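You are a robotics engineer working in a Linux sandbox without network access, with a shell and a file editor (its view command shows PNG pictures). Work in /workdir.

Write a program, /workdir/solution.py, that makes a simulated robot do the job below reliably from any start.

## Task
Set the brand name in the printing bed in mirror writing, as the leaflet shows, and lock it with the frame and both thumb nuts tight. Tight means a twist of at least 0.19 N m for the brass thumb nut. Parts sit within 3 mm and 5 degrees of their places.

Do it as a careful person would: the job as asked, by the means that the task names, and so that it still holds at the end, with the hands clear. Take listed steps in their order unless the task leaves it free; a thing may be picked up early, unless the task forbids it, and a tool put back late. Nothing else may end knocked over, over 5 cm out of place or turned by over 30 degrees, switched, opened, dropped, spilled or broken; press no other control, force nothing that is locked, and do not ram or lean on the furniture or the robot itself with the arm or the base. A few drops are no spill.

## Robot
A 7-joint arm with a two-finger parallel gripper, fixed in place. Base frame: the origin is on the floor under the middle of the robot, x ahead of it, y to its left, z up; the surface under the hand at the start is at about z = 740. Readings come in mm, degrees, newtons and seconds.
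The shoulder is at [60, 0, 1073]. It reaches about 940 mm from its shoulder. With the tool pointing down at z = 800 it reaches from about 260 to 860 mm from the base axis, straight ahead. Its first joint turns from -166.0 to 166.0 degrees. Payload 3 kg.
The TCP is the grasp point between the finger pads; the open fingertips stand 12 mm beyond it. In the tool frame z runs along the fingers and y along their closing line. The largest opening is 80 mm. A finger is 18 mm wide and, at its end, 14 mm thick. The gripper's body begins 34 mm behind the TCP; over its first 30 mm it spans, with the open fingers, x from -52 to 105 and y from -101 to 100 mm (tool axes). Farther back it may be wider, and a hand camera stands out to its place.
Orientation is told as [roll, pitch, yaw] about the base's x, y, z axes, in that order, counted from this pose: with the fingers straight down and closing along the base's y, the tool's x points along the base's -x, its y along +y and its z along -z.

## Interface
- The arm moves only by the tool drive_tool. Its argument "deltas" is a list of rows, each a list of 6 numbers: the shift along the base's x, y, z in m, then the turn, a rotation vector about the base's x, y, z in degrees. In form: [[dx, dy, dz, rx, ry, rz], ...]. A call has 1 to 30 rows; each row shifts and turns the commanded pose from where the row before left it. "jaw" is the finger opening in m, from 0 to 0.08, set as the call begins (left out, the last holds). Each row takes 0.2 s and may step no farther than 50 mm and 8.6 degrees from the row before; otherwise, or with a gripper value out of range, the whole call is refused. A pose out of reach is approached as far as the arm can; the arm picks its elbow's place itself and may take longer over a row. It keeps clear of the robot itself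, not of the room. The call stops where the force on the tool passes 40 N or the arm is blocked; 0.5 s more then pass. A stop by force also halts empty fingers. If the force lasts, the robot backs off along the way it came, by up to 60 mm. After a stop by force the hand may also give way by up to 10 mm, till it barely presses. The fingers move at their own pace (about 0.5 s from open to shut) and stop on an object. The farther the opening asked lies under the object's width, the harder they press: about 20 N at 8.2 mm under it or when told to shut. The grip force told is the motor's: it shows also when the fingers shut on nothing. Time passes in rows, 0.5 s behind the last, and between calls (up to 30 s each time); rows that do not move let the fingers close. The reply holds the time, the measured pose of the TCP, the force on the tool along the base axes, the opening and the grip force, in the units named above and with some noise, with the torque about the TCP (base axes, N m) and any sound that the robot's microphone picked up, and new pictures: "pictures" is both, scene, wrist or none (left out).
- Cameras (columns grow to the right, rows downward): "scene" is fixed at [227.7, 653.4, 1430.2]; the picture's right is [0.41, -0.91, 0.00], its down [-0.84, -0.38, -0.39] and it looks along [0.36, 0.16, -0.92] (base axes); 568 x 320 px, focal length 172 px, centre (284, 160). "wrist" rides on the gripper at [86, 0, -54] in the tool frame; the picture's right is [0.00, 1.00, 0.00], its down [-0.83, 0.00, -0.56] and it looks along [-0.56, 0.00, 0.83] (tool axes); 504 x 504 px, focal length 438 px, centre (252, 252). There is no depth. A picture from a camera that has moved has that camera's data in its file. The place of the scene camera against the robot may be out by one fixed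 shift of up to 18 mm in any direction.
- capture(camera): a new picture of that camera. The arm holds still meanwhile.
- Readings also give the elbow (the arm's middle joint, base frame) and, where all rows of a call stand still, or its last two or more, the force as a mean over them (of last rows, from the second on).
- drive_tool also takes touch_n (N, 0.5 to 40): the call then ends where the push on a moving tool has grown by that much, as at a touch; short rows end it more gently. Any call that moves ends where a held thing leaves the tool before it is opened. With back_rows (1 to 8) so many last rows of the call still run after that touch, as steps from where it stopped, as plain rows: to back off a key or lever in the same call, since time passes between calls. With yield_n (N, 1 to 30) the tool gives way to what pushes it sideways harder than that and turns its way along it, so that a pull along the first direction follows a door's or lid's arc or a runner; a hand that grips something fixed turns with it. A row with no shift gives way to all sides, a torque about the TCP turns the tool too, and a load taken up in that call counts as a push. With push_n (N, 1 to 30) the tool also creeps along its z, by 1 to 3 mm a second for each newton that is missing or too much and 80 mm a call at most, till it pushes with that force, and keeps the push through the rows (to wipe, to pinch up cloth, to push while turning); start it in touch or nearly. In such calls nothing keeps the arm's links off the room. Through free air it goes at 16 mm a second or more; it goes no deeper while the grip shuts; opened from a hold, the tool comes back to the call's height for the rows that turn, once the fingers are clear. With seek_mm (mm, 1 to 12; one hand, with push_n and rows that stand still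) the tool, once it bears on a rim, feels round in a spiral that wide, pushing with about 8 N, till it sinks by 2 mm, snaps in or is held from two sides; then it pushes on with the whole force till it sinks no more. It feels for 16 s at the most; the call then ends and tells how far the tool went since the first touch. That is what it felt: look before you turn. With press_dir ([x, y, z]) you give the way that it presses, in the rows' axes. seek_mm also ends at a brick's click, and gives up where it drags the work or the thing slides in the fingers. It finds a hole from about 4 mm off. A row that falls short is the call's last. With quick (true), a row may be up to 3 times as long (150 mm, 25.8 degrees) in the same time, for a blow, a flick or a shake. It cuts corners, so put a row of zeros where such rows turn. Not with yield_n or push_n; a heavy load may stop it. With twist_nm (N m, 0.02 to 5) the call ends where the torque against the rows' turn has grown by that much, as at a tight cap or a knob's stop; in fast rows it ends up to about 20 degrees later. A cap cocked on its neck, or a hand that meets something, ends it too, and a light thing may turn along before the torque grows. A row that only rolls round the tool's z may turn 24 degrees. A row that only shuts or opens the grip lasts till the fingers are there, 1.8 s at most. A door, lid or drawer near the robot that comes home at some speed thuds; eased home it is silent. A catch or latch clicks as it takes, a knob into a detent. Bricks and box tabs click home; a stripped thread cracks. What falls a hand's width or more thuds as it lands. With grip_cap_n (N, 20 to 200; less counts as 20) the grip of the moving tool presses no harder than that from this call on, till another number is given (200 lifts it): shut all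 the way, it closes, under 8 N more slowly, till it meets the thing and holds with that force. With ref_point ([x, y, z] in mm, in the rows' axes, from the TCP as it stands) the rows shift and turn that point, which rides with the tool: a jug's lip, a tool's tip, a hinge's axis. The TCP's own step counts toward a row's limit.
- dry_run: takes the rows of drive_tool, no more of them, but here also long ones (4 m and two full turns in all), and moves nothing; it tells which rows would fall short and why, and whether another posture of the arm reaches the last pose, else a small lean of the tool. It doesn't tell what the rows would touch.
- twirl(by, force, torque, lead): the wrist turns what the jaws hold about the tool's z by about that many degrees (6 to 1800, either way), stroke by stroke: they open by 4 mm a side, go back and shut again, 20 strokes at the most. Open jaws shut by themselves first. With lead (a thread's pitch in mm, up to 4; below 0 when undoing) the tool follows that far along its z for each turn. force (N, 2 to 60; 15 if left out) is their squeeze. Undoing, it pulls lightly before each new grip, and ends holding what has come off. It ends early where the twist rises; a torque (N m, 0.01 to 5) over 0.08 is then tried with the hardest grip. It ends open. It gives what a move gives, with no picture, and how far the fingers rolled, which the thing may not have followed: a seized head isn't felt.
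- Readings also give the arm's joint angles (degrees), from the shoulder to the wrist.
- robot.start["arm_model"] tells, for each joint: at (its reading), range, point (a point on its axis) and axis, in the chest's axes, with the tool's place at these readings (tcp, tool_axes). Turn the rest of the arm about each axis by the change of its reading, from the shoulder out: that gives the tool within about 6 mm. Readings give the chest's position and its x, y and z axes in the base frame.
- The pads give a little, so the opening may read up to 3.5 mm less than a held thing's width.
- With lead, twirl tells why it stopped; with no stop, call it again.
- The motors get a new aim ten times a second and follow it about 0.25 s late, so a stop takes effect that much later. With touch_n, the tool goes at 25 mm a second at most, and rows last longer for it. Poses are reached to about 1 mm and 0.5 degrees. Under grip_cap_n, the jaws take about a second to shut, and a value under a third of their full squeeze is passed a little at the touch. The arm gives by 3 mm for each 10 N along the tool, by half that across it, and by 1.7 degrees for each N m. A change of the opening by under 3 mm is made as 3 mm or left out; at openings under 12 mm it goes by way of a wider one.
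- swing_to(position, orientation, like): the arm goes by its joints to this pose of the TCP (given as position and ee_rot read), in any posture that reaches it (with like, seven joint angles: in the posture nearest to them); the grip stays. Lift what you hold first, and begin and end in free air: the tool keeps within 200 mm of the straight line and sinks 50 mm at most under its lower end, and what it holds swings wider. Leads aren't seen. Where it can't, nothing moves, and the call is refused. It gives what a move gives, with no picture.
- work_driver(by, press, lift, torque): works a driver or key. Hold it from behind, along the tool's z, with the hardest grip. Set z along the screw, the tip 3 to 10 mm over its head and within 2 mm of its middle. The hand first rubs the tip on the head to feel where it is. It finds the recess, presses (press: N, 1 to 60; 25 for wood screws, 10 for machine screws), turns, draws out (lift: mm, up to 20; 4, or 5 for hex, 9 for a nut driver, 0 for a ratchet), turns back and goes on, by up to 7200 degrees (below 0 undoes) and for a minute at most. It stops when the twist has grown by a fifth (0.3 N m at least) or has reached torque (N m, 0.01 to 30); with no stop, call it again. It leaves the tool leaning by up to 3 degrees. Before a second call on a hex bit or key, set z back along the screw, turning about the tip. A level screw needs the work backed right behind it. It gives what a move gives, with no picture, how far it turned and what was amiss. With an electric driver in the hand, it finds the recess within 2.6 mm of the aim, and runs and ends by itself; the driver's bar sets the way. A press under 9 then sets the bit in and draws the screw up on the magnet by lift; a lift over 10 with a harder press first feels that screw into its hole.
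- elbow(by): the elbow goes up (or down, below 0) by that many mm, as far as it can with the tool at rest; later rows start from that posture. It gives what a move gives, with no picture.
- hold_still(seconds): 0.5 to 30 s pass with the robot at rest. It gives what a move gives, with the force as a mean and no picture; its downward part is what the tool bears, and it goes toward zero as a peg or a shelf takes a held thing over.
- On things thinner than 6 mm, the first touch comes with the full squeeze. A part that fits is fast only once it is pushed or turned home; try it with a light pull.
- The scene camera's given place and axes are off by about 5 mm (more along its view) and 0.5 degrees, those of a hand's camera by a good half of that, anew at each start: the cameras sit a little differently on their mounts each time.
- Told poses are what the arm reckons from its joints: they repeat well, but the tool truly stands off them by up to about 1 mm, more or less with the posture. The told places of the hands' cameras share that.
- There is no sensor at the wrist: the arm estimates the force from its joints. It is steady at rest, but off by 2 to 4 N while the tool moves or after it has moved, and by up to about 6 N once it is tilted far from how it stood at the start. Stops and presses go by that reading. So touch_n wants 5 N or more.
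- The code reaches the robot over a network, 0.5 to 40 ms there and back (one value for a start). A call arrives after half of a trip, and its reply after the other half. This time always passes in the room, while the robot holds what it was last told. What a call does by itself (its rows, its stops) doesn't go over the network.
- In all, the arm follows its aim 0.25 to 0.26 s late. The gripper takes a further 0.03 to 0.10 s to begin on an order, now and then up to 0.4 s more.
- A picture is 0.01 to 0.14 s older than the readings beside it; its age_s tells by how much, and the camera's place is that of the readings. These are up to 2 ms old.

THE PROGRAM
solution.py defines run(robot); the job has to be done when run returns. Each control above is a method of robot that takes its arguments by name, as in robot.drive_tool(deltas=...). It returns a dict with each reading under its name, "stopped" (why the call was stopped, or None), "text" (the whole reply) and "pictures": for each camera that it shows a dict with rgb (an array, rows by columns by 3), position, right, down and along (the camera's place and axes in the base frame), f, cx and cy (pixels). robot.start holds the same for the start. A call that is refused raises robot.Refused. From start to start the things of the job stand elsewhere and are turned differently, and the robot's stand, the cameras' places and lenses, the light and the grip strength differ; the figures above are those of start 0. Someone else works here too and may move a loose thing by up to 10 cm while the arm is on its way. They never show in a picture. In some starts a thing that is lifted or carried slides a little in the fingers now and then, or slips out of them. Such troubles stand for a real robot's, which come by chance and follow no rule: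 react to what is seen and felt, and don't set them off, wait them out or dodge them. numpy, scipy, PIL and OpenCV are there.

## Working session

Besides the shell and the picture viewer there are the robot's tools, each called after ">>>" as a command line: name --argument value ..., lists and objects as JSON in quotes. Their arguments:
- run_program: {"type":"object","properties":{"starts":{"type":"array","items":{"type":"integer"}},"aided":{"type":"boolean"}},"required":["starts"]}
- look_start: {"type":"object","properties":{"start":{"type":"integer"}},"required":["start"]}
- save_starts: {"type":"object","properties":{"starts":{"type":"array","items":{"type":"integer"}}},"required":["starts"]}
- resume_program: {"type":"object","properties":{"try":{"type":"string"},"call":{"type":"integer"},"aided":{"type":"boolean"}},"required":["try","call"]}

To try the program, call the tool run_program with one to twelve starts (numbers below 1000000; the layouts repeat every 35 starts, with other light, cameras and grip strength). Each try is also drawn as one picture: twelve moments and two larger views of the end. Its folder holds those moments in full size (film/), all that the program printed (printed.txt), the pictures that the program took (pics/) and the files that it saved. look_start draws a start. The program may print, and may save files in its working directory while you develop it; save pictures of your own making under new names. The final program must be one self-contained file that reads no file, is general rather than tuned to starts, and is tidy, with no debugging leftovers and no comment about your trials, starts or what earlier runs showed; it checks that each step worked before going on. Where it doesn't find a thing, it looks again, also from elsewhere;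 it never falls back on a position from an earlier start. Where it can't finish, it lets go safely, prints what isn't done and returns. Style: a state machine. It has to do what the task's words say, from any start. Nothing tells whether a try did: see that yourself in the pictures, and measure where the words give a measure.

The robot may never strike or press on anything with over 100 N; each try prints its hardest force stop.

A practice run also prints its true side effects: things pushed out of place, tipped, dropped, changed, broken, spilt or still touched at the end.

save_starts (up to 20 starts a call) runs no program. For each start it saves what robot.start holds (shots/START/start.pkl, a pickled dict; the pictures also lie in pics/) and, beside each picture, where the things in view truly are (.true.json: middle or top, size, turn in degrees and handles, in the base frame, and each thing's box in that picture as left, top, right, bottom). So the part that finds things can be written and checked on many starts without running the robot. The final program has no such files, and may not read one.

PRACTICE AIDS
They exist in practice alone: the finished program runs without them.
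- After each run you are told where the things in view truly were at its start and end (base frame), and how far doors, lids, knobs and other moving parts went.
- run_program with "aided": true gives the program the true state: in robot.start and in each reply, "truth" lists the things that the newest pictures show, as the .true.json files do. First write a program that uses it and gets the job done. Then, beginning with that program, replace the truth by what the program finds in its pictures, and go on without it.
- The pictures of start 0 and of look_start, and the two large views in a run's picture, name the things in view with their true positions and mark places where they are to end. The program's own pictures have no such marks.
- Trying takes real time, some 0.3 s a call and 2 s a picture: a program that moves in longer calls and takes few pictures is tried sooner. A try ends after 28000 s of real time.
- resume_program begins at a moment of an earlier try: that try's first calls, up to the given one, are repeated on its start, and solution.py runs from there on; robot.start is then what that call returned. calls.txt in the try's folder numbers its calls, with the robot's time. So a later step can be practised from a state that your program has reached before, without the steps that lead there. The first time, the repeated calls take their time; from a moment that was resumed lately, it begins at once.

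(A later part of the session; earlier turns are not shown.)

>>> run_program --starts '[105,108,111,114,117,120,123,126,129,132,135,138]'

```text
start 105: the program ran to its end; ended at 993 s after 573 calls; force stops 0; side effects: none; picture: runs/032_start105/film.png
truly, at the start (base frame, mm): letter m block middle [156.0, 732.0, 756.0], turned 19.0 degrees; letter a block middle [228.0, 483.0, 756.0], turned -6.0 degrees; letter r block middle [571.0, 411.0, 756.0], turned 25.0 degrees; letter l block middle [441.0, 312.0, 756.0], turned -161.0 degrees; letter i block middle [361.0, 310.0, 756.0], turned 163.0 degrees; letter c block middle [104.0, 632.0, 756.0], turned -132.0 degrees; letter o block middle [323.0, 387.0, 756.0], turned 13.0 degrees; letter t block middle [107.0, 784.0, 756.0], turned -106.0 degrees; locking frame middle [255.0, 777.0, 742.0], turned -47.0 degrees; brass thumb nut middle [227.0, 660.0, 747.0], turned 20.0 degrees; brass thumb nut middle [561.0, 346.0, 747.0], turned -141.0 degrees; printing bed middle [359.0, 501.0, 759.0], turned -45.0 degrees; frame rest middle [440.0, 582.0, 747.0], turned -45.0 degrees
truly, at the end (base frame, mm): letter m block middle [413.0, 447.0, 768.0], turned -45.0 degrees; letter a block middle [393.0, 467.0, 768.0], turned -45.0 degrees; letter r block middle [376.0, 484.0, 768.0], turned -45.0 degrees; letter l block middle [361.0, 500.0, 768.0], turned -45.0 degrees; letter i block middle [349.0, 511.0, 768.0], turned -45.0 degrees; letter c block middle [337.0, 524.0, 768.0], turned -45.0 degrees; letter o block middle [320.0, 540.0, 768.0], turned 134.0 degrees; letter t block middle [304.0, 557.0, 768.0], turned -46.0 degrees; locking frame middle [360.0, 501.0, 764.0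], turned -45.0 degrees; brass thumb nut middle [268.0, 593.0, 774.0], turned -109.0 degrees; brass thumb nut middle [451.0, 408.0, 774.0], turned -110.0 degrees; printing bed middle [359.0, 501.0, 759.0], turned -45.0 degrees; frame rest middle [440.0, 582.0, 747.0], turned -45.0 degrees; leaflet middle [644.0, 685.0, 873.0], turned -39.0 degrees

start 108: the program ran to its end; ended at 1065 s after 573 calls; force stops 0; side effects: none; picture: runs/032_start108/film.png
truly, at the start (base frame, mm): letter m block middle [178.0, 513.0, 756.0], turned -146.0 degrees; letter a block middle [100.0, 748.0, 756.0], turned 116.0 degrees; letter r block middle [465.0, 333.0, 756.0], turned -63.0 degrees; letter l block middle [312.0, 321.0, 756.0], turned 19.0 degrees; letter i block middle [482.0, 491.0, 756.0], turned -101.0 degrees; letter c block middle [295.0, 440.0, 756.0], turned 156.0 degrees; letter o block middle [360.0, 373.0, 756.0], turned -164.0 degrees; letter t block middle [-14.0, 764.0, 756.0], turned 165.0 degrees; locking frame middle [339.0, 701.0, 754.0], turned 137.0 degrees; brass thumb nut middle [215.0, 839.0, 747.0], turned -30.0 degrees; brass thumb nut middle [451.0, 454.0, 747.0], turned 143.0 degrees; printing bed middle [288.0, 571.0, 759.0], turned -45.0 degrees; frame rest middle [370.0, 653.0, 747.0], turned -45.0 degrees
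truly, at the end (base frame, mm): letter m block middle [343.0, 517.0, 768.0], turned -45.0 degrees; letter a block middle [323.0, 537.0, 768.0], turned -45.0 degrees; letter r block middle [306.0, 554.0, 768.0], turned -45.0 degrees; letter l block middle [290.0, 569.0, 768.0], turned -45.0 degrees; letter i block middle [279.0, 581.0, 768.0], turned -45.0 degrees; letter c block middle [266.0, 593.0, 768.0], turned -45.0 degrees; letter o block middle [250.0, 610.0, 768.0], turned -45.0 degrees; letter t block middle [233.0, 627.0, 768.0], turned -45.0 degrees; locking frame middle [290.0, 570.0, 764.0], turned 135.0 degrees; brass thumb nut middle [381.0, 479.0, 774.0], turned -104.0 degrees; brass thumb nut middle [197.0, 662.0, 774.0], turned 74.0 degrees; printing bed middle [289.0, 570.0, 759.0], turned -45.0 degrees; frame rest middle [369.0, 652.0, 747.0], turned -45.0 degrees; leaflet middle [514.0, 786.0, 873.0], turned -45.0 degrees

start 111: the program ran to its end; ended at 989 s after 552 calls; force stops 0; side effects: none; picture: runs/032_start111/film.png
truly, at the start (base frame, mm): letter m block middle [579.0, 491.0, 756.0], turned 15.0 degrees; letter a block middle [603.0, 600.0, 756.0], turned -161.0 degrees; letter r block middle [495.0, 251.0, 756.0], turned -171.0 degrees; letter l block middle [728.0, 23.0, 756.0], turned 18.0 degrees; letter i block middle [623.0, 36.0, 756.0], turned -151.0 degrees; letter c block middle [508.0, 459.0, 756.0], turned 133.0 degrees; letter o block middle [533.0, 365.0, 756.0], turned -160.0 degrees; letter t block middle [495.0, 97.0, 756.0], turned -3.0 degrees; locking frame middle [717.0, 400.0, 751.0], turned -97.0 degrees; brass thumb nut middle [687.0, 83.0, 747.0], turned 34.0 degrees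; printing bed middle [608.0, 250.0, 759.0], turned -90.0 degrees; frame rest middle [719.0, 293.0, 747.0], turned -100.0 degrees
truly, at the end (base frame, mm): letter m block middle [608.0, 173.0, 768.0], turned -90.0 degrees; letter a block middle [608.0, 201.0, 768.0], turned -90.0 degrees; letter r block middle [608.0, 226.0, 768.0], turned -90.0 degrees; letter l block middle [608.0, 248.0, 768.0], turned -90.0 degrees; letter i block middle [608.0, 264.0, 768.0], turned -90.0 degrees; letter c block middle [608.0, 282.0, 768.0], turned -90.0 degrees; letter o block middle [608.0, 305.0, 768.0], turned -90.0 degrees; letter t block middle [609.0, 328.0, 768.0], turned -90.0 degrees; locking frame middle [608.0, 250.0, 764.0], turned -90.0 degrees; brass thumb nut middle [608.0, 379.0, 774.0], turned -129.0 degrees; brass thumb nut middle [607.0, 119.0, 774.0], turned 59.0 degrees; printing bed middle [608.0, 249.0, 759.0], turned -90.0 degrees; frame rest middle [719.0, 292.0, 747.0], turned -100.0 degrees; leaflet middle [956.0, 278.0, 873.0], turned -84.0 degrees
truly, parts that move: light switch rocker turns from -7 (shut) to 7 (open) degrees: 7 at the start, 7 to 7 on the way, 7 at the end

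start 114: the program ran to its end; ended at 938 s after 549 calls; force stops 0; side effects: none; picture: runs/032_start114/film.png
truly, at the start (base frame, mm): letter m block middle [32.0, 801.0, 756.0], turned -59.0 degrees; letter a block middle [95.0, 506.0, 756.0], turned -59.0 degrees; letter r block middle [567.0, 613.0, 756.0], turned 72.0 degrees; letter l block middle [402.0, 412.0, 756.0], turned -178.0 degrees; letter i block middle [301.0, 438.0, 756.0], turned 102.0 degrees; letter c block middle [-9.0, 656.0, 756.0], turned 107.0 degrees; letter o block middle [496.0, 452.0, 756.0], turned 104.0 degrees; letter t block middle [112.0, 698.0, 756.0], turned 84.0 degrees; locking frame middle [433.0, 693.0, 751.0], turned -175.0 degrees; brass thumb nut middle [99.0, 574.0, 747.0], turned 146.0 degrees; brass thumb nut middle [531.0, 526.0, 747.0], turned 57.0 degrees; printing bed middle [300.0, 558.0, 759.0], turned 0.0 degrees; corner post middle [-150.0, 568.0, 775.0], turned 0.0 degrees
truly, at the end (base frame, mm): letter m block middle [376.0, 558.0, 768.0], turned 0.0 degrees; letter a block middle [348.0, 558.0, 768.0], turned 0.0 degrees; letter r block middle [323.0, 557.0, 768.0], turned 0.0 degrees; letter l block middle [302.0, 558.0, 768.0], turned 0.0 degrees; letter i block middle [285.0, 558.0, 768.0], turned 180.0 degrees; letter c block middle [268.0, 558.0, 768.0], turned 0.0 degrees; letter o block middle [244.0, 558.0, 768.0], turned 179.0 degrees; letter t block middle [220.0, 558.0, 768.0], turned -1.0 degrees; locking frame middle [300.0, 558.0, 764.0], turned 180.0 degrees; brass thumb nut middle [170.0, 558.0, 774.0], turned 107.0 degrees; brass thumb nut middle [430.0, 557.0, 774.0], turned 91.0 degrees; printing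 bed middle [300.0, 558.0, 759.0], turned 0.0 degrees; frame rest middle [300.0, 672.0, 747.0], turned 0.0 degrees; leaflet middle [385.0, 886.0, 873.0], turned 12.0 degrees
truly, parts that move: light switch rocker turns from -7 (shut) to 7 (open) degrees: 7 at the start, 7 to 7 on the way, 7 at the end

start 117: the program ran to its end; ended at 982 s after 550 calls; force stops 0; side effects: none; picture: runs/032_start117/film.png
truly, at the start (base frame, mm): letter m block middle [88.0, 681.0, 756.0], turned 97.0 degrees; letter a block middle [228.0, 645.0, 756.0], turned -152.0 degrees; letter r block middle [520.0, 214.0, 756.0], turned 12.0 degrees; letter l block middle [600.0, 299.0, 756.0], turned 93.0 degrees; letter i block middle [379.0, 224.0, 756.0], turned 160.0 degrees; letter c block middle [179.0, 567.0, 756.0], turned -68.0 degrees; letter o block middle [337.0, 276.0, 756.0], turned -30.0 degrees; letter t block middle [68.0, 602.0, 756.0], turned 126.0 degrees; locking frame middle [440.0, 558.0, 754.0], turned -47.0 degrees; brass thumb nut middle [246.0, 393.0, 747.0], turned -83.0 degrees; brass thumb nut middle [550.0, 355.0, 747.0], turned -49.0 degrees; printing bed middle [359.0, 430.0, 759.0], turned -45.0 degrees; frame rest middle [470.0, 504.0, 747.0], turned -53.0 degrees; pour cone middle [-16.0, 677.0, 758.0], turned -135.0 degrees
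truly, at the end (base frame, mm): letter m block middle [411.0, 376.0, 768.0], turned -46.0 degrees; letter a block middle [391.0, 396.0, 768.0], turned -46.0 degrees; letter r block middle [374.0, 413.0, 768.0], turned -46.0 degrees; letter l block middle [359.0, 429.0, 768.0], turned -46.0 degrees; letter i block middle [347.0, 440.0, 768.0], turned -46.0 degrees; letter c block middle [335.0, 453.0, 768.0], turned -46.0 degrees; letter o block middle [319.0, 469.0, 768.0], turned 134.0 degrees; letter t block middle [303.0, 486.0, 768.0], turned -46.0 degrees; locking frame middle [358.0, 429.0, 764.0], turned 134.0 degrees; brass thumb nut middle [266.0, 522.0, 774.0], turned -59.0 degrees; brass thumb nut middle [449.0, 337.0, 774.0], turned -24.0 degrees; printing bed middle [357.0, 430.0, 759.0], turned -46.0 degrees; frame rest middle [470.0, 504.0, 747.0], turned -53.0 degrees; leaflet middle [563.0, 703.0, 873.0], turned -46.0 degrees

start 120: the program ran to its end; ended at 962 s after 538 calls; force stops 0; side effects: none; picture: runs/032_start120/film.png
truly, at the start (base frame, mm): letter m block middle [75.0, 657.0, 756.0], turned 28.0 degrees; letter a block middle [232.0, 583.0, 756.0], turned 133.0 degrees; letter r block middle [337.0, 414.0, 756.0], turned 100.0 degrees; letter l block middle [427.0, 340.0, 756.0], turned 141.0 degrees; letter i block middle [634.0, 382.0, 756.0], turned 138.0 degrees; letter c block middle [394.0, 383.0, 756.0], turned -50.0 degrees; letter o block middle [655.0, 283.0, 756.0], turned 126.0 degrees; letter t block middle [295.0, 469.0, 756.0], turned 1.0 degrees; locking frame middle [471.0, 638.0, 756.0], turned -57.0 degrees; brass thumb nut middle [499.0, 288.0, 747.0], turned -23.0 degrees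; printing bed middle [430.0, 501.0, 759.0], turned -45.0 degrees
truly, at the end (base frame, mm): letter m block middle [484.0, 448.0, 768.0], turned -45.0 degrees; letter a block middle [464.0, 467.0, 768.0], turned -45.0 degrees; letter r block middle [446.0, 485.0, 768.0], turned -45.0 degrees; letter l block middle [431.0, 500.0, 768.0], turned -45.0 degrees; letter i block middle [419.0, 511.0, 768.0], turned -45.0 degrees; letter c block middle [407.0, 524.0, 768.0], turned -45.0 degrees; letter o block middle [390.0, 540.0, 768.0], turned -45.0 degrees; letter t block middle [374.0, 556.0, 768.0], turned -45.0 degrees; locking frame middle [430.0, 501.0, 764.0], turned -45.0 degrees; brass thumb nut middle [338.0, 593.0, 774.0], turned 152.0 degrees; brass thumb nut middle [522.0, 409.0, 774.0], turned 5.0 degrees; printing bed middle [430.0, 501.0, 759.0], turned -45.0 degrees; frame rest middle [471.0, 638.0, 747.0], turned -57.0 degrees; leaflet middle [669.0, 707.0, 873.0], turned -40.0 degrees

start 123: the program ran to its end; ended at 936 s after 533 calls; force stops 0; side effects: none; picture: runs/032_start123/film.png
truly, at the start (base frame, mm): letter m block middle [152.0, 723.0, 756.0], turned 178.0 degrees; letter a block middle [267.0, 501.0, 756.0], turned -104.0 degrees; letter r block middle [355.0, 444.0, 756.0], turned -64.0 degrees; letter l block middle [597.0, 361.0, 756.0], turned -66.0 degrees; letter i block middle [384.0, 506.0, 756.0], turned -30.0 degrees; letter c block middle [304.0, 764.0, 756.0], turned -66.0 degrees; letter o block middle [506.0, 306.0, 756.0], turned -49.0 degrees; letter t block middle [244.0, 575.0, 756.0], turned -164.0 degrees; locking frame middle [629.0, 528.0, 756.0], turned -43.0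 degrees; brass thumb nut middle [248.0, 693.0, 747.0], turned 133.0 degrees; brass thumb nut middle [509.0, 374.0, 747.0], turned -79.0 degrees
truly, at the end (base frame, mm): letter m block middle [483.0, 517.0, 768.0], turned -45.0 degrees; letter a block middle [463.0, 537.0, 768.0], turned -45.0 degrees; letter r block middle [446.0, 555.0, 768.0], turned -45.0 degrees; letter l block middle [431.0, 570.0, 768.0], turned -45.0 degrees; letter i block middle [419.0, 582.0, 768.0], turned -45.0 degrees; letter c block middle [407.0, 594.0, 768.0], turned -45.0 degrees; letter o block middle [390.0, 611.0, 768.0], turned 135.0 degrees; letter t block middle [373.0, 627.0, 768.0], turned -45.0 degrees; locking frame middle [430.0, 571.0, 764.0], turned 135.0 degrees; brass thumb nut middle [338.0, 663.0, 774.0], turned 146.0 degrees; brass thumb nut middle [521.0, 478.0, 774.0], turned -50.0 degrees; printing bed middle [429.0, 571.0, 759.0], turned -45.0 degrees; frame rest middle [536.0, 613.0, 747.0], turned -46.0 degrees; leaflet middle [731.0, 725.0, 873.0], turned -55.0 degrees

start 126: the program ran to its end; ended at 896 s after 535 calls; force stops 0; side effects: none; picture: runs/032_start126/film.png
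truly, at the start (base frame, mm): letter m block middle [200.0, 489.0, 756.0], turned -147.0 degrees; letter a block middle [186.0, 763.0, 756.0], turned -154.0 degrees; letter r block middle [580.0, 434.0, 756.0], turned -2.0 degrees; letter l block middle [349.0, 272.0, 756.0], turned -143.0 degrees; letter i block middle [431.0, 311.0, 756.0], turned -80.0 degrees; letter c block middle [162.0, 552.0, 756.0], turned -179.0 degrees; letter o block middle [266.0, 467.0, 756.0], turned -14.0 degrees; letter t block middle [307.0, 394.0, 756.0], turned 81.0 degrees; locking frame middle [448.0, 634.0, 756.0], turned -50.0 degrees; brass thumb nut middle [531.0, 384.0, 747.0], turned 8.0 degrees; printing bed middle [324.0, 536.0, 759.0], turned -45.0 degrees; frame rest middle [448.0, 634.0, 747.0], turned -50.0 degrees
truly, at the end (base frame, mm): letter m block middle [377.0, 482.0, 768.0], turned -45.0 degrees; letter a block middle [357.0, 502.0, 768.0], turned -45.0 degrees; letter r block middle [340.0, 519.0, 768.0], turned -45.0 degrees; letter l block middle [325.0, 534.0, 768.0], turned -45.0 degrees; letter i block middle [313.0, 546.0, 768.0], turned -45.0 degrees; letter c block middle [301.0, 558.0, 768.0], turned -45.0 degrees; letter o block middle [284.0, 575.0, 768.0], turned 135.0 degrees; letter t block middle [268.0, 591.0, 768.0], turned -46.0 degrees; locking frame middle [324.0, 535.0, 764.0], turned -45.0 degrees; brass thumb nut middle [232.0, 628.0, 774.0], turned -98.0 degrees; brass thumb nut middle [415.0, 444.0, 774.0], turned 38.0 degrees; printing bed middle [323.0, 536.0, 759.0], turned -45.0 degrees; frame rest middle [447.0, 633.0, 747.0], turned -50.0 degrees; leaflet middle [599.0, 739.0, 873.0], turned -49.0 degrees
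truly, parts that move: light switch rocker turns from -7 (shut) to 7 (open) degrees: 7 at the start, 7 to 7 on the way, 7 at the end

start 129: the program ran to its end; ended at 1014 s after 593 calls; force stops 0; side effects: none; picture: runs/032_start129/film.png
truly, at the start (base frame, mm): letter m block middle [525.0, 262.0, 756.0], turned -127.0 degrees; letter a block middle [569.0, 517.0, 756.0], turned -179.0 degrees; letter r block middle [505.0, -140.0, 756.0], turned -109.0 degrees; letter l block middle [499.0, 88.0, 756.0], turned 31.0 degrees; letter i block middle [661.0, -90.0, 756.0], turned -72.0 degrees; letter c block middle [566.0, 335.0, 756.0], turned 95.0 degrees; letter o block middle [526.0, 1.0, 756.0], turned 161.0 degrees; letter t block middle [494.0, 401.0, 756.0], turned -110.0 degrees; locking frame middle [736.0, 158.0, 756.0], turned -99.0 degrees; brass thumb nut middle [717.0, 396.0, 747.0], turned -131.0 degrees; brass thumb nut middle [569.0, -131.0, 747.0], turned 151.0 degrees; pour cone middle [518.0, 590.0, 758.0], turned 180.0 degrees; corner post middle [618.0, 600.0, 775.0], turned -90.0 degrees; printing bed middle [608.0, 150.0, 759.0], turned -90.0 degrees; doughnut pattern middle [518.0, 685.0, 749.0], turned 180.0 degrees; corner post middle [698.0, 600.0, 775.0], turned -90.0 degrees
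truly, at the end (base frame, mm): letter m block middle [607.0, 74.0, 768.0], turned -90.0 degrees; letter a block middle [607.0, 102.0, 768.0], turned -90.0 degrees; letter r block middle [607.0, 126.0, 768.0], turned -90.0 degrees; letter l block middle [607.0, 148.0, 768.0], turned -90.0 degrees; letter i block middle [607.0, 164.0, 768.0], turned 90.0 degrees; letter c block middle [607.0, 182.0, 768.0], turned -90.0 degrees; letter o block middle [608.0, 205.0, 768.0], turned -90.0 degrees; letter t block middle [607.0, 228.0, 768.0], turned -91.0 degrees; locking frame middle [607.0, 149.0, 764.0], turned -90.0 degrees; brass thumb nut middle [608.0, 280.0, 774.0], turned -122.0 degrees; brass thumb nut middle [606.0, 20.0, 774.0], turned -163.0 degrees; printing bed middle [607.0, 150.0, 759.0], turned -90.0 degrees; frame rest middle [735.0, 158.0, 747.0], turned -99.0 degrees; leaflet middle [954.0, 239.0, 873.0], turned -88.0 degrees

start 132: the program ran to its end; ended at 889 s after 525 calls; force stops 0; side effects: none; picture: runs/032_start132/film.png
truly, at the start (base frame, mm): letter m block middle [621.0, 183.0, 756.0], turned -12.0 degrees; letter a block middle [608.0, 284.0, 756.0], turned -7.0 degrees; letter r block middle [563.0, 216.0, 756.0], turned 2.0 degrees; letter l block middle [592.0, 34.0, 756.0], turned -175.0 degrees; letter i block middle [552.0, 136.0, 756.0], turned -96.0 degrees; letter c block middle [549.0, 361.0, 756.0], turned -26.0 degrees; letter o block middle [706.0, -10.0, 756.0], turned -66.0 degrees; letter t block middle [718.0, 541.0, 756.0], turned -133.0 degrees; locking frame middle [840.0, 346.0, 755.0], turned 100.0 degrees; brass thumb nut middle [676.0, 445.0, 747.0], turned -28.0 degrees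; brass thumb nut middle [741.0, -65.0, 747.0], turned -30.0 degrees; printing bed middle [708.0, 200.0, 759.0], turned -90.0 degrees
truly, at the end (base frame, mm): letter m block middle [709.0, 125.0, 768.0], turned -90.0 degrees; letter a block middle [708.0, 153.0, 768.0], turned -90.0 degrees; letter r block middle [709.0, 177.0, 768.0], turned -90.0 degrees; letter l block middle [709.0, 199.0, 768.0], turned -90.0 degrees; letter i block middle [709.0, 215.0, 768.0], turned -90.0 degrees; letter c block middle [709.0, 233.0, 768.0], turned -90.0 degrees; letter o block middle [709.0, 257.0, 768.0], turned 90.0 degrees; letter t block middle [709.0, 280.0, 768.0], turned -91.0 degrees; locking frame middle [709.0, 201.0, 764.0], turned 90.0 degrees; brass thumb nut middle [708.0, 330.0, 774.0], turned -28.0 degrees; brass thumb nut middle [709.0, 70.0, 774.0], turned -10.0 degrees; printing bed middle [708.0, 200.0, 759.0], turned -90.0 degrees; frame rest middle [821.0, 206.0, 747.0], turned -93.0 degrees; leaflet middle [1029.0, 141.0, 873.0], turned -95.0 degrees
truly, parts that move: light switch rocker turns from -7 (shut) to 7 (open) degrees: 7 at the start, 7 to 7 on the way, 7 at the end

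start 135: the program ran to its end; ended at 881 s after 512 calls; force stops 0; side effects: none; picture: runs/032_start135/film.png
truly, at the start (base frame, mm): letter m block middle [96.0, 709.0, 756.0], turned -159.0 degrees; letter a block middle [402.0, 719.0, 756.0], turned -129.0 degrees; letter r block middle [575.0, 547.0, 756.0], turned 124.0 degrees; letter l block middle [425.0, 352.0, 756.0], turned 149.0 degrees; letter i block middle [414.0, 259.0, 756.0], turned 107.0 degrees; letter c block middle [79.0, 603.0, 756.0], turned 64.0 degrees; letter o block middle [302.0, 335.0, 756.0], turned -54.0 degrees; letter t block middle [137.0, 757.0, 756.0], turned -37.0 degrees; locking frame middle [500.0, 482.0, 751.0], turned -46.0 degrees; brass thumb nut middle [293.0, 399.0, 747.0], turned -113.0 degrees; brass thumb nut middle [230.0, 412.0, 747.0], turned 38.0 degrees; printing bed middle [324.0, 536.0, 759.0], turned -45.0 degrees; frame rest middle [405.0, 618.0, 747.0], turned -45.0 degrees
truly, at the end (base frame, mm): letter m block middle [377.0, 481.0, 768.0], turned -46.0 degrees; letter a block middle [357.0, 501.0, 768.0], turned -46.0 degrees; letter r block middle [341.0, 519.0, 768.0], turned -46.0 degrees; letter l block middle [325.0, 534.0, 768.0], turned -46.0 degrees; letter i block middle [313.0, 546.0, 768.0], turned 134.0 degrees; letter c block middle [301.0, 558.0, 768.0], turned -46.0 degrees; letter o block middle [285.0, 575.0, 768.0], turned -46.0 degrees; letter t block middle [269.0, 591.0, 768.0], turned -46.0 degrees; locking frame middle [324.0, 535.0, 764.0], turned 135.0 degrees; brass thumb nut middle [415.0, 443.0, 774.0], turned -108.0 degrees; brass thumb nut middle [233.0, 628.0, 774.0], turned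 64.0 degrees; printing bed middle [324.0, 535.0, 759.0], turned -45.0 degrees; frame rest middle [406.0, 617.0, 747.0], turned -45.0 degrees; leaflet middle [500.0, 824.0, 873.0], turned -49.0 degrees

start 138: the program ran to its end; ended at 1061 s after 593 calls; force stops 0; side effects: none; picture: runs/032_start138/film.png
truly, at the start (base frame, mm): letter m block middle [198.0, 686.0, 756.0], turned -135.0 degrees; letter a block middle [76.0, 626.0, 756.0], turned -141.0 degrees; letter r block middle [210.0, 426.0, 756.0], turned 102.0 degrees; letter l block middle [445.0, 202.0, 756.0], turned -129.0 degrees; letter i block middle [570.0, 474.0, 756.0], turned -90.0 degrees; letter c block middle [200.0, 818.0, 756.0], turned -160.0 degrees; letter o block middle [480.0, 297.0, 756.0], turned 88.0 degrees; letter t block middle [281.0, 462.0, 756.0], turned 19.0 degrees; locking frame middle [411.0, 678.0, 751.0], turned 135.0 degrees; brass thumb nut middle [135.0, 500.0, 747.0], turned -141.0 degrees; brass thumb nut middle [500.0, 366.0, 747.0], turned -34.0 degrees
truly, at the end (base frame, mm): letter m block middle [411.0, 447.0, 768.0], turned -45.0 degrees; letter a block middle [392.0, 467.0, 768.0], turned -45.0 degrees; letter r block middle [375.0, 484.0, 768.0], turned -45.0 degrees; letter l block middle [359.0, 499.0, 768.0], turned -45.0 degrees; letter i block middle [348.0, 511.0, 768.0], turned -45.0 degrees; letter c block middle [335.0, 523.0, 768.0], turned -45.0 degrees; letter o block middle [319.0, 540.0, 768.0], turned 135.0 degrees; letter t block middle [303.0, 556.0, 768.0], turned -46.0 degrees; locking frame middle [358.0, 501.0, 764.0], turned 135.0 degrees; brass thumb nut middle [267.0, 593.0, 774.0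], turned 71.0 degrees; brass thumb nut middle [449.0, 408.0, 774.0], turned 33.0 degrees; printing bed middle [358.0, 500.0, 759.0], turned -45.0 degrees; frame rest middle [439.0, 583.0, 747.0], turned -45.0 degrees; leaflet middle [523.0, 786.0, 873.0], turned -44.0 degrees
```

```bash
cd /workdir; for d in runs/032_*; do echo "== $d: $(wc -c < $d/printed.txt) bytes printed: $(head -c 300 $d/printed.txt)"; done; ls runs/032_start105; head -20 runs/032_start105/calls.txt; cat dbg/log.py
```

```text
== runs/032_start105: 0 bytes printed: 
== runs/032_start108: 0 bytes printed: 
== runs/032_start111: 0 bytes printed: 
== runs/032_start114: 0 bytes printed: 
== runs/032_start117: 0 bytes printed: 
== runs/032_start120: 0 bytes printed: 
== runs/032_start123: 0 bytes printed: 
== runs/032_start126: 0 bytes printed: 
== runs/032_start129: 0 bytes printed: 
== runs/032_start132: 0 bytes printed: 
== runs/032_start135: 0 bytes printed: 
== runs/032_start138: 0 bytes printed: 
calls.txt
film
film.png
pics
printed.txt
solution.py
1 0.7 s drive_tool
2 3.4 s drive_tool
3 6.2 s drive_tool
4 8.6 s drive_tool
5 12.7 s drive_tool
6 16.4 s drive_tool
7 17.5 s swing_to
8 21.3 s drive_tool
9 24.2 s drive_tool
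10 27.1 s drive_tool
11 29.9 s drive_tool
12 31.8 s drive_tool
13 33.1 s drive_tool
14 35.2 s drive_tool
15 36.1 s drive_tool
16 40.4 s drive_tool
17 42.9 s drive_tool
18 45.5 s drive_tool
19 46.5 s swing_to
20 49.0 s drive_tool


import zlib as _zlib, pickle as _pickle, time as _time, traceback as _tb, builtins as _b, functools as _ft
_STATES={}
def say(*a):
    with open('say.txt','a') as f: _b.print(f'[{len(ROBOT.log)-1}]',*a,file=f)
import warnings as _w; _w.filterwarnings('ignore',message='Gimbal')
def _p(M):
    return '('+' '.join('%.1f'%v for v in M[:3,3])+' | '+' '.join('%.1f'%v for v in Rotation.from_matrix(M[:3,:3]).as_euler('xyz',degrees=True))+')'
class _Logged:
    def __init__(s,robot):
        s._r=robot; s.start=robot.start; s.Refused=robot.Refused; s.log=[('start',{},s._strip(robot.start))]
    def _strip(s,r):
        r=dict(r); r['pictures']={k:{**v,'rgb':None} for k,v in r.get('pictures',{}).items()}; return r
    def __getattr__(s,name):
        def call(**kw):
            r=getattr(s._r,name)(**kw); s.log.append((name,kw,s._strip(r)))
            if name not in ('drive_tool',): say('   ',name,r['position'],np.round(s.log[-2][2]['joint angles']),np.round(r['joint angles']),r['stopped'] or '')
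            elif r['stopped'] or r.get('heard'): say('    stop:',('touch' if 'as much as was asked' in (r['stopped'] or '') else (r['stopped'] or '')[:110]),r['position'],r['force'],r['grip_width'],r.get('heard') or '')
            return r
        return call
def _votes(sc):
    return None if sc.cells is None else (sc.cells[0,0,0].copy(),sc.votes.shape,_zlib.compress(np.int8(np.clip(np.round(sc.votes*2),-120,120)).tobytes(),3))
def _unvotes(sc,v):
    if v is None: return
    steps=np.arange(0,1401.,5); g=np.meshgrid(steps,sc.LEVELS-4,steps); sc.cells=v[0]+np.stack([g[0],g[2],g[1]],-1)
    sc.votes=np.frombuffer(_zlib.decompress(v[2]),np.int8).reshape(v[1])/2.
def _wrap_state(n):
    f=getattr(Job,n)
    def g(self):
        global JOB; JOB=self
        _STATES[len(ROBOT.log)-1,n]=_pickle.dumps(({k:v for k,v in vars(self).items() if k not in ('robot','arm','scene','planner','camera','grasp')},self.grasp and tuple(self.grasp),{k:v for k,v in vars(self.scene).items() if k not in ('cells','votes')},self.camera.told_mount,self.camera.mount,{k:v for k,v in vars(self.arm).items() if k not in ('robot','reading')},_votes(self.scene),self.planner.tried))
        say(n.upper(),self.part or '', 't=%.0f'%self.arm.reading['t'])
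        try: r=f(self)
        except Exception as e: say('  !!',type(e).__name__,e); raise
        if n in ('locate','search') and self.part in self.scene.loose: say('    at',_p(inv(self.scene.bed)@self.scene.loose[self.part]),*(('grasp',_p(self.grasp.hand),self.grasp[1:],'cost %.0f'%_COST[0]) if r is State.PICK and self.grasp else ()),_true(self))
        if n=='shift': say('    to',_p(inv(self.scene.bed)@self.scene.loose[self.part]),_true(self))
        if n=='pick': say('    width',self.arm.opening,'force',self.arm.reading['grip_force'],self.arm.reading['force'])
        if n=='set' and self.part in self.scene.seated: pass
        if n=='calibrate': say('    table %.1f'%self.scene.table,'mount',_p(inv(self.camera.told_mount)@self.camera.mount),'leaflet',self.scene.leaflet is not None)
        if n=='survey': say('    loose',list(self.scene.loose))
        return r
    setattr(Job,n,g)
for _s in State:
    if _s.name not in ('DONE','CHOOSE'): _wrap_state(_s.name.lower())
_LAST=[]; _COST=[0]
def _true(job):
    name=job.part; key=f'letter {name.lower()} block' if name in BRAND else 'frame' if name=='frame' else 'thumb nut'
    for _,_,r in ROBOT.log[::-1]:
        T=[t for t in r.get('truth',[]) if key in t['name']]
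        if T: return 'TRUE '+' '.join(str((np.round(apply(inv(job.scene.bed),t['centre']),1).tolist(),round(wrap(t['yaw']-yaw_of(job.scene.bed))),t.get('tilt'))) for t in T)
    return ''
_pg=Job.plan_grasp
def _plan(self):
    _COST[0]=_pg(self); return _COST[0]
Job.plan_grasp=_plan
_sf=Silhouettes.find
def _find(self,*a):
    r=_sf(self,*a); say('    silhouette',len(self.views),None if r is None else 'like %.2f tilt %.0f'%(self.likeness(r),tilt_of(r))); return r
Silhouettes.find=_find
_rh=Job.refit_held
def _refit_held(self,view):
    old=self.held; _rh(self,view); m=_fh(view,SHAPES[self.part],self.held,(.01,)*6); say('    held',_p(self.held),'change',_p(self.held@inv(old)),'m%.2f s%.2f'%m[1:])
Job.refit_held=_refit_held
_fh=fit_held
def fit_held(view,shape,guess,*a):
    r=_fh(view,shape,guess,*a); _LAST[:]=[r]; return r
_rb=Job.refit_bed
def _refit_bed(self,view):
    old=self.scene.bed; r=_rb(self,view); say('    bed change',_p(inv(old)@r),'m%.2f s%.2f'%_LF[0][1:]); return r
Job.refit_bed=_refit_bed
_ss=Job.seen_seated
def _seen(self,view,name):
    r=_ss(self,view,name); f=_LF[0]
    if r is None or name==self.part or self.part=='frame': say('    seated',len(view),name,'NO' if r is None else 'ok',_p(inv(self.scene.bed@seats_of(name)[0])@f.pose),'m%.2f'%f.matched)
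    return r
Job.seen_seated=_seen
_LF=[None]; _fit=fit
def fit(*a,**k):
    r=_LF[0]=_fit(*a,**k); return r
_tw0=Arm.twist
_TW=[]
def _twist(self,*a):
    r=_tw0(self,*a); _TW.append('%.2f'%r)
    if len(_TW)==12: say('    twist',*_TW,ROBOT.log[-2][2]['grip_force']); _TW.clear()
    return r
Arm.twist=_twist
_st0=Arm.stroke
def _stroke(self,**k):
    r=_st0(self,**k); L=[x[2] for x in ROBOT.log[-5:]]; say('    stroke',r,[x['grip_width'] for x in L],[x['moment'][2] for x in L],L[-1]['force'],L[-1]['position'],L[-1]['grip_force']); return r
Arm.stroke=_stroke
_jg=Arm.jiggle
def _jig(self,*a):
    say('    jiggle'); return _jg(self,*a)
Arm.jiggle=_jig
_run=globals().get('run')
def run(robot):
    global ROBOT
    ROBOT=r=_Logged(robot); t=_time.time()
    try: (globals().get('experiment') or _run)(r)
    except Exception: say(_tb.format_exc()); raise
    finally:
        _pickle.dump(r.log,open('log.pkl','wb')); print('real',round(_time.time()-t),'cpu',round(_time.process_time()),'calls',len(r.log))
        _pickle.dump(_STATES,open('states.pkl','wb'))
        if 'JOB' in globals(): _pickle.dump((JOB.scene.table,JOB.scene.bed,JOB.scene.leaflet,JOB.camera.mount),open('cal.pkl','wb'))
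```

View /workdir/runs/032_start105/film.png

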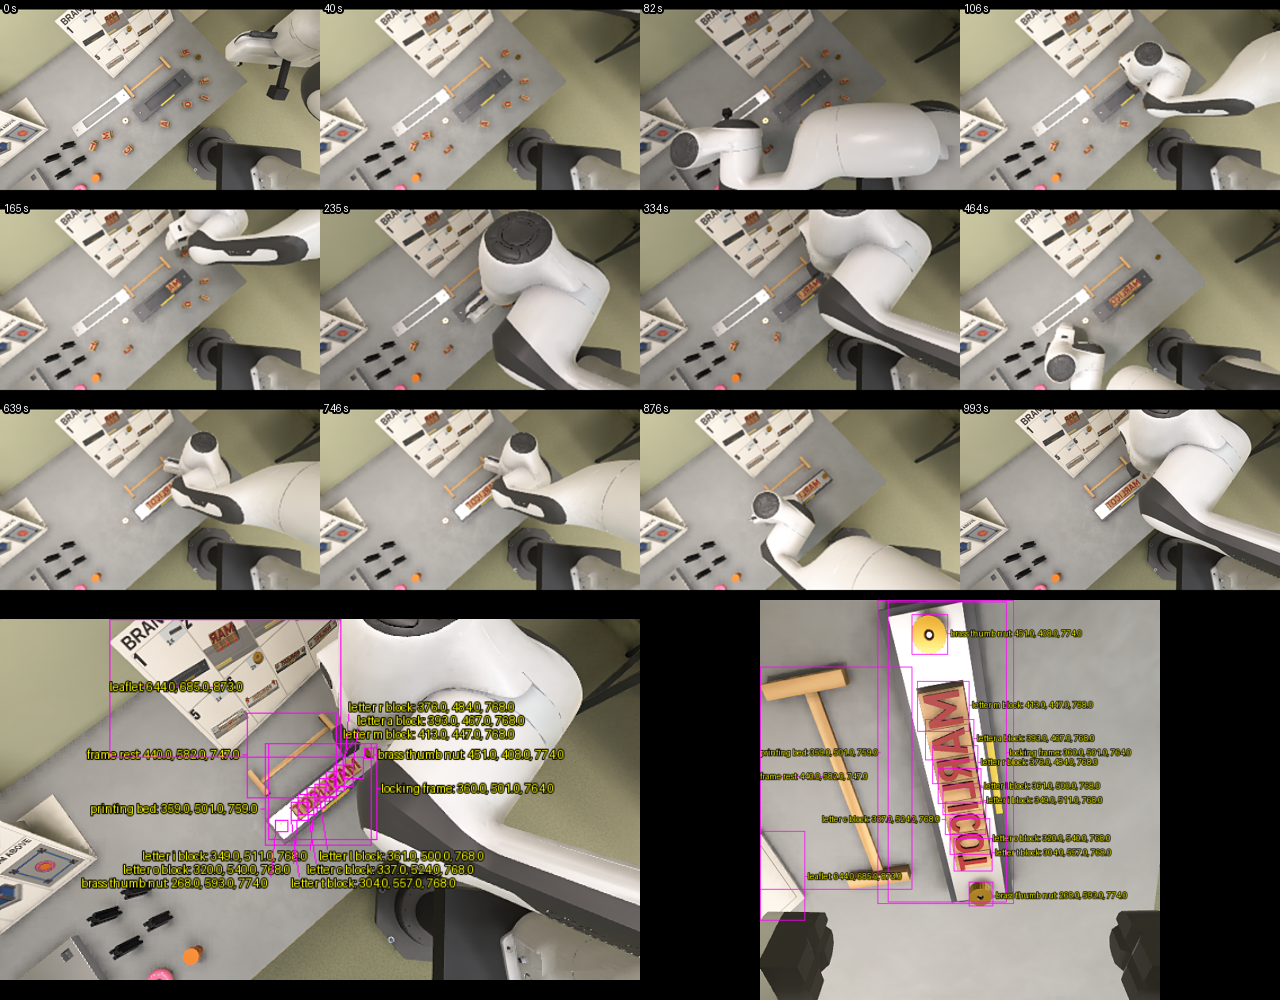

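```bash
cd /workdir; ls dbg; ls runs | sed 's/_start.*//' | uniq -c
```

```text
_resume.py
collect.py
drops.py
log.py
moved.py
post.py
post2.py
servo.py
      1 002
      1 004
      1 005
      1 006
      1 007
      1 008
      1 009
      2 010
     12 011
      1 012
      1 013
      1 014
      1 015
      1 016
     12 017
      1 018
      1 019
      1 020
      1 021
     12 022
     12 023
      1 024
      3 025
     12 026
     12 027
     12 028
     12 029
     12 030
     12 031
     12 032
```

```bash
cd /workdir && grep -h 'twist' runs/030*/say.txt runs/031*/say.txt | awk '{s=0;m=-9;for(i=3;i<=14;i++){s+=$i;if($i>m)m=$i}; printf "grip %s mean %.3f max %.2f\n",$15,s/12,m}' | sort -k2 -n; grep -E 'TIGHTEN|stroke|twist' runs/031_start71/say.txt | cut -c1-220
```

```text
grip 20.5 mean 0.105 max 0.20
grip 20.6 mean 0.095 max 0.24
grip 21.1 mean 0.109 max 0.22
grip 21.2 mean 0.083 max 0.22
grip 22.6 mean 0.155 max 0.30
grip 23.0 mean 0.127 max 0.29
grip 23.9 mean 0.104 max 0.24
grip 24.4 mean 0.090 max 0.29
grip 25.3 mean 0.112 max 0.24
grip 25.7 mean 0.121 max 0.27
grip 25.8 mean 0.097 max 0.22
grip 26.2 mean 0.102 max 0.30
grip 26.2 mean 0.178 max 0.41
grip 26.4 mean 0.097 max 0.23
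grip 26.5 mean 0.123 max 0.33
grip 26.6 mean 0.088 max 0.21
grip 26.6 mean 0.152 max 0.46
grip 26.7 mean 0.070 max 0.21
grip 26.8 mean 0.167 max 0.32
grip 26.9 mean 0.141 max 0.32
grip 27.0 mean 0.098 max 0.32
grip 27.0 mean 0.104 max 0.28
grip 27.0 mean 0.113 max 0.28
grip 27.2 mean 0.124 max 0.29
grip 27.3 mean 0.099 max 0.30
grip 27.5 mean 0.131 max 0.20
grip 27.5 mean 0.153 max 0.27
grip 27.7 mean 0.164 max 0.35
grip 27.9 mean 0.119 max 0.30
grip 28.0 mean 0.132 max 0.28
grip 28.0 mean 0.135 max 0.30
grip 28.3 mean 0.085 max 0.25
grip 28.3 mean 0.152 max 0.43
grip 28.4 mean 0.089 max 0.20
grip 28.4 mean 0.101 max 0.23
grip 28.4 mean 0.128 max 0.24
grip 28.6 mean 0.167 max 0.29
grip 28.7 mean 0.136 max 0.28
grip 29.2 mean 0.172 max 0.33
grip 29.4 mean 0.173 max 0.32
grip 30.2 mean 0.121 max 0.25
grip 30.4 mean 0.156 max 0.30
grip 30.4 mean 0.173 max 0.29
grip 31.1 mean 0.115 max 0.26
grip 31.7 mean 0.186 max 0.38
grip 31.7 mean 0.189 max 0.33
grip 33.0 mean 0.118 max 0.26
grip 33.4 mean 0.137 max 0.32
[331] TIGHTEN first nut t=902
[336]     stroke False [24.1, 24.1, 24.1, 24.1, 24.1] [0.0, -0.01, 0.03, 0.05, 0.04] [3.9, -1.9, -0.1] [451.0, 479.3, 786.7] 25.3
[344]     stroke False [24.1, 24.1, 23.8, 23.8, 23.8] [0.06, 0.06, -0.02, 0.05, 0.16] [3.5, -2.0, 1.4] [451.0, 479.2, 782.6] 26.2
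[352]     stroke False [24.5, 24.5, 24.5, 24.5, 24.5] [0.1, 0.11, 0.0, 0.05, 0.03] [1.5, -0.5, -0.6] [450.8, 479.2, 783.1] 27.0
[360]     stroke False [24.1, 24.1, 23.8, 23.8, 23.8] [0.12, 0.1, -0.02, 0.0, 0.01] [1.3, -1.9, 0.1] [451.2, 479.2, 783.1] 26.7
[368]     stroke False [24.1, 24.1, 24.1, 24.1, 24.1] [0.0, 0.0, 0.04, 0.14, 0.05] [3.0, 1.9, 0.2] [451.4, 479.2, 783.2] 26.7
[376]     stroke False [24.1, 24.1, 23.8, 23.8, 23.8] [-0.02, -0.03, 0.06, -0.05, 0.0] [2.1, -1.7, -0.6] [451.0, 479.1, 782.6] 23.1
[384]     stroke False [24.1, 24.1, 24.1, 24.1, 24.1] [0.03, 0.02, -0.07, 0.08, 0.06] [4.4, 1.4, -1.2] [451.6, 479.1, 783.3] 27.1
[392]     stroke False [24.1, 24.1, 23.8, 23.8, 23.8] [0.11, 0.12, 0.09, 0.1, -0.06] [2.8, 0.9, -0.5] [451.2, 479.3, 783.0] 26.0
[400]     stroke False [24.1, 24.1, 24.1, 24.1, 24.1] [0.08, 0.07, -0.03, -0.05, 0.06] [3.2, 2.4, 0.2] [451.3, 479.2, 783.3] 27.0
[408]     stroke True [24.1, 24.1, 24.1, 23.8, 23.8] [0.11, 0.12, 0.01, -0.02, 0.08] [0.5, -0.8, 0.1] [450.3, 479.5, 782.6] 25.6
[416]     stroke True [24.1, 24.1, 24.5, 24.1, 23.8] [0.06, 0.06, -0.07, 0.05, 0.14] [2.8, 0.5, 1.1] [451.0, 479.2, 783.1] 24.3
[424]     stroke True [24.1, 24.1, 24.1, 24.1, 23.8] [0.08, 0.1, 0.12, 0.04, 0.13] [-1.0, -1.9, 0.5] [450.2, 478.8, 783.0] 21.7
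[463]     twist 0.08 -0.14 0.16 0.29 0.04 0.00 0.02 -0.07 0.16 0.25 0.08 0.21 24.4
[483] TIGHTEN second nut t=1109
[490]     stroke False [24.1, 24.1, 24.1, 24.1, 24.1] [0.0, 0.0, 0.1, -0.02, 0.07] [3.1, 0.4, 1.2] [267.4, 662.8, 783.6] 26.7
[498]     stroke False [24.5, 24.5, 24.5, 24.5, 24.5] [0.02, 0.03, 0.03, 0.04, -0.01] [3.5, 1.8, -0.6] [268.2, 663.0, 783.1] 26.7
[506]     stroke False [24.1, 24.1, 23.8, 23.8, 23.8] [0.04, 0.03, -0.05, 0.04, 0.05] [0.7, 0.9, 0.3] [267.5, 663.1, 782.7] 25.6
[514]     stroke False [23.8, 23.8, 23.8, 23.8, 23.8] [0.0, 0.0, 0.04, 0.07, 0.07] [3.5, 2.2, -0.5] [267.7, 662.9, 783.3] 27.0
[522]     stroke False [24.1, 24.1, 23.8, 23.8, 23.8] [0.08, 0.08, -0.08, 0.04, 0.02] [3.1, 2.0, -0.2] [267.6, 663.2, 783.4] 26.9
[530]     stroke False [24.1, 24.1, 23.8, 23.8, 23.8] [-0.05, -0.04, -0.02, 0.01, 0.07] [1.0, 3.7, -0.8] [267.0, 662.8, 782.9] 23.3
[538]     stroke False [24.1, 24.1, 23.8, 23.8, 23.8] [0.04, 0.05, 0.14, 0.05, 0.04] [2.8, 2.9, -0.8] [267.1, 662.9, 782.2] 26.2
[546]     stroke False [24.1, 24.1, 24.1, 24.1, 24.1] [0.08, 0.08, 0.02, 0.13, 0.01] [3.1, 1.4, 0.5] [267.5, 662.8, 783.2] 27.2
[554]     stroke False [24.1, 24.1, 24.1, 24.1, 24.1] [0.02, 0.0, 0.08, 0.0, 0.12] [2.6, 1.5, 2.3] [267.4, 663.1, 782.8] 26.4
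[562]     stroke True [24.1, 24.1, 23.8, 24.1, 24.5] [-0.01, 0.02, 0.04, 0.15, 0.09] [-0.7, 0.4, 0.6] [266.0, 662.8, 783.0] 24.2
[570]     stroke True [24.1, 24.1, 24.1, 23.8, 24.1] [0.01, -0.04, 0.01, 0.15, 0.15] [-0.3, 1.3, 0.4] [266.1, 662.9, 782.9] 26.0
[578]     stroke True [24.1, 24.1, 24.1, 23.8, 24.1] [0.0, 0.02, -0.03, 0.25, 0.08] [-0.3, -0.8, 0.2] [266.2, 662.9, 783.2] 24.2
[617]     twist 0.03 0.11 0.17 0.17 0.20 -0.03 -0.03 -0.03 0.23 0.16 0.08 0.10 26.4
```

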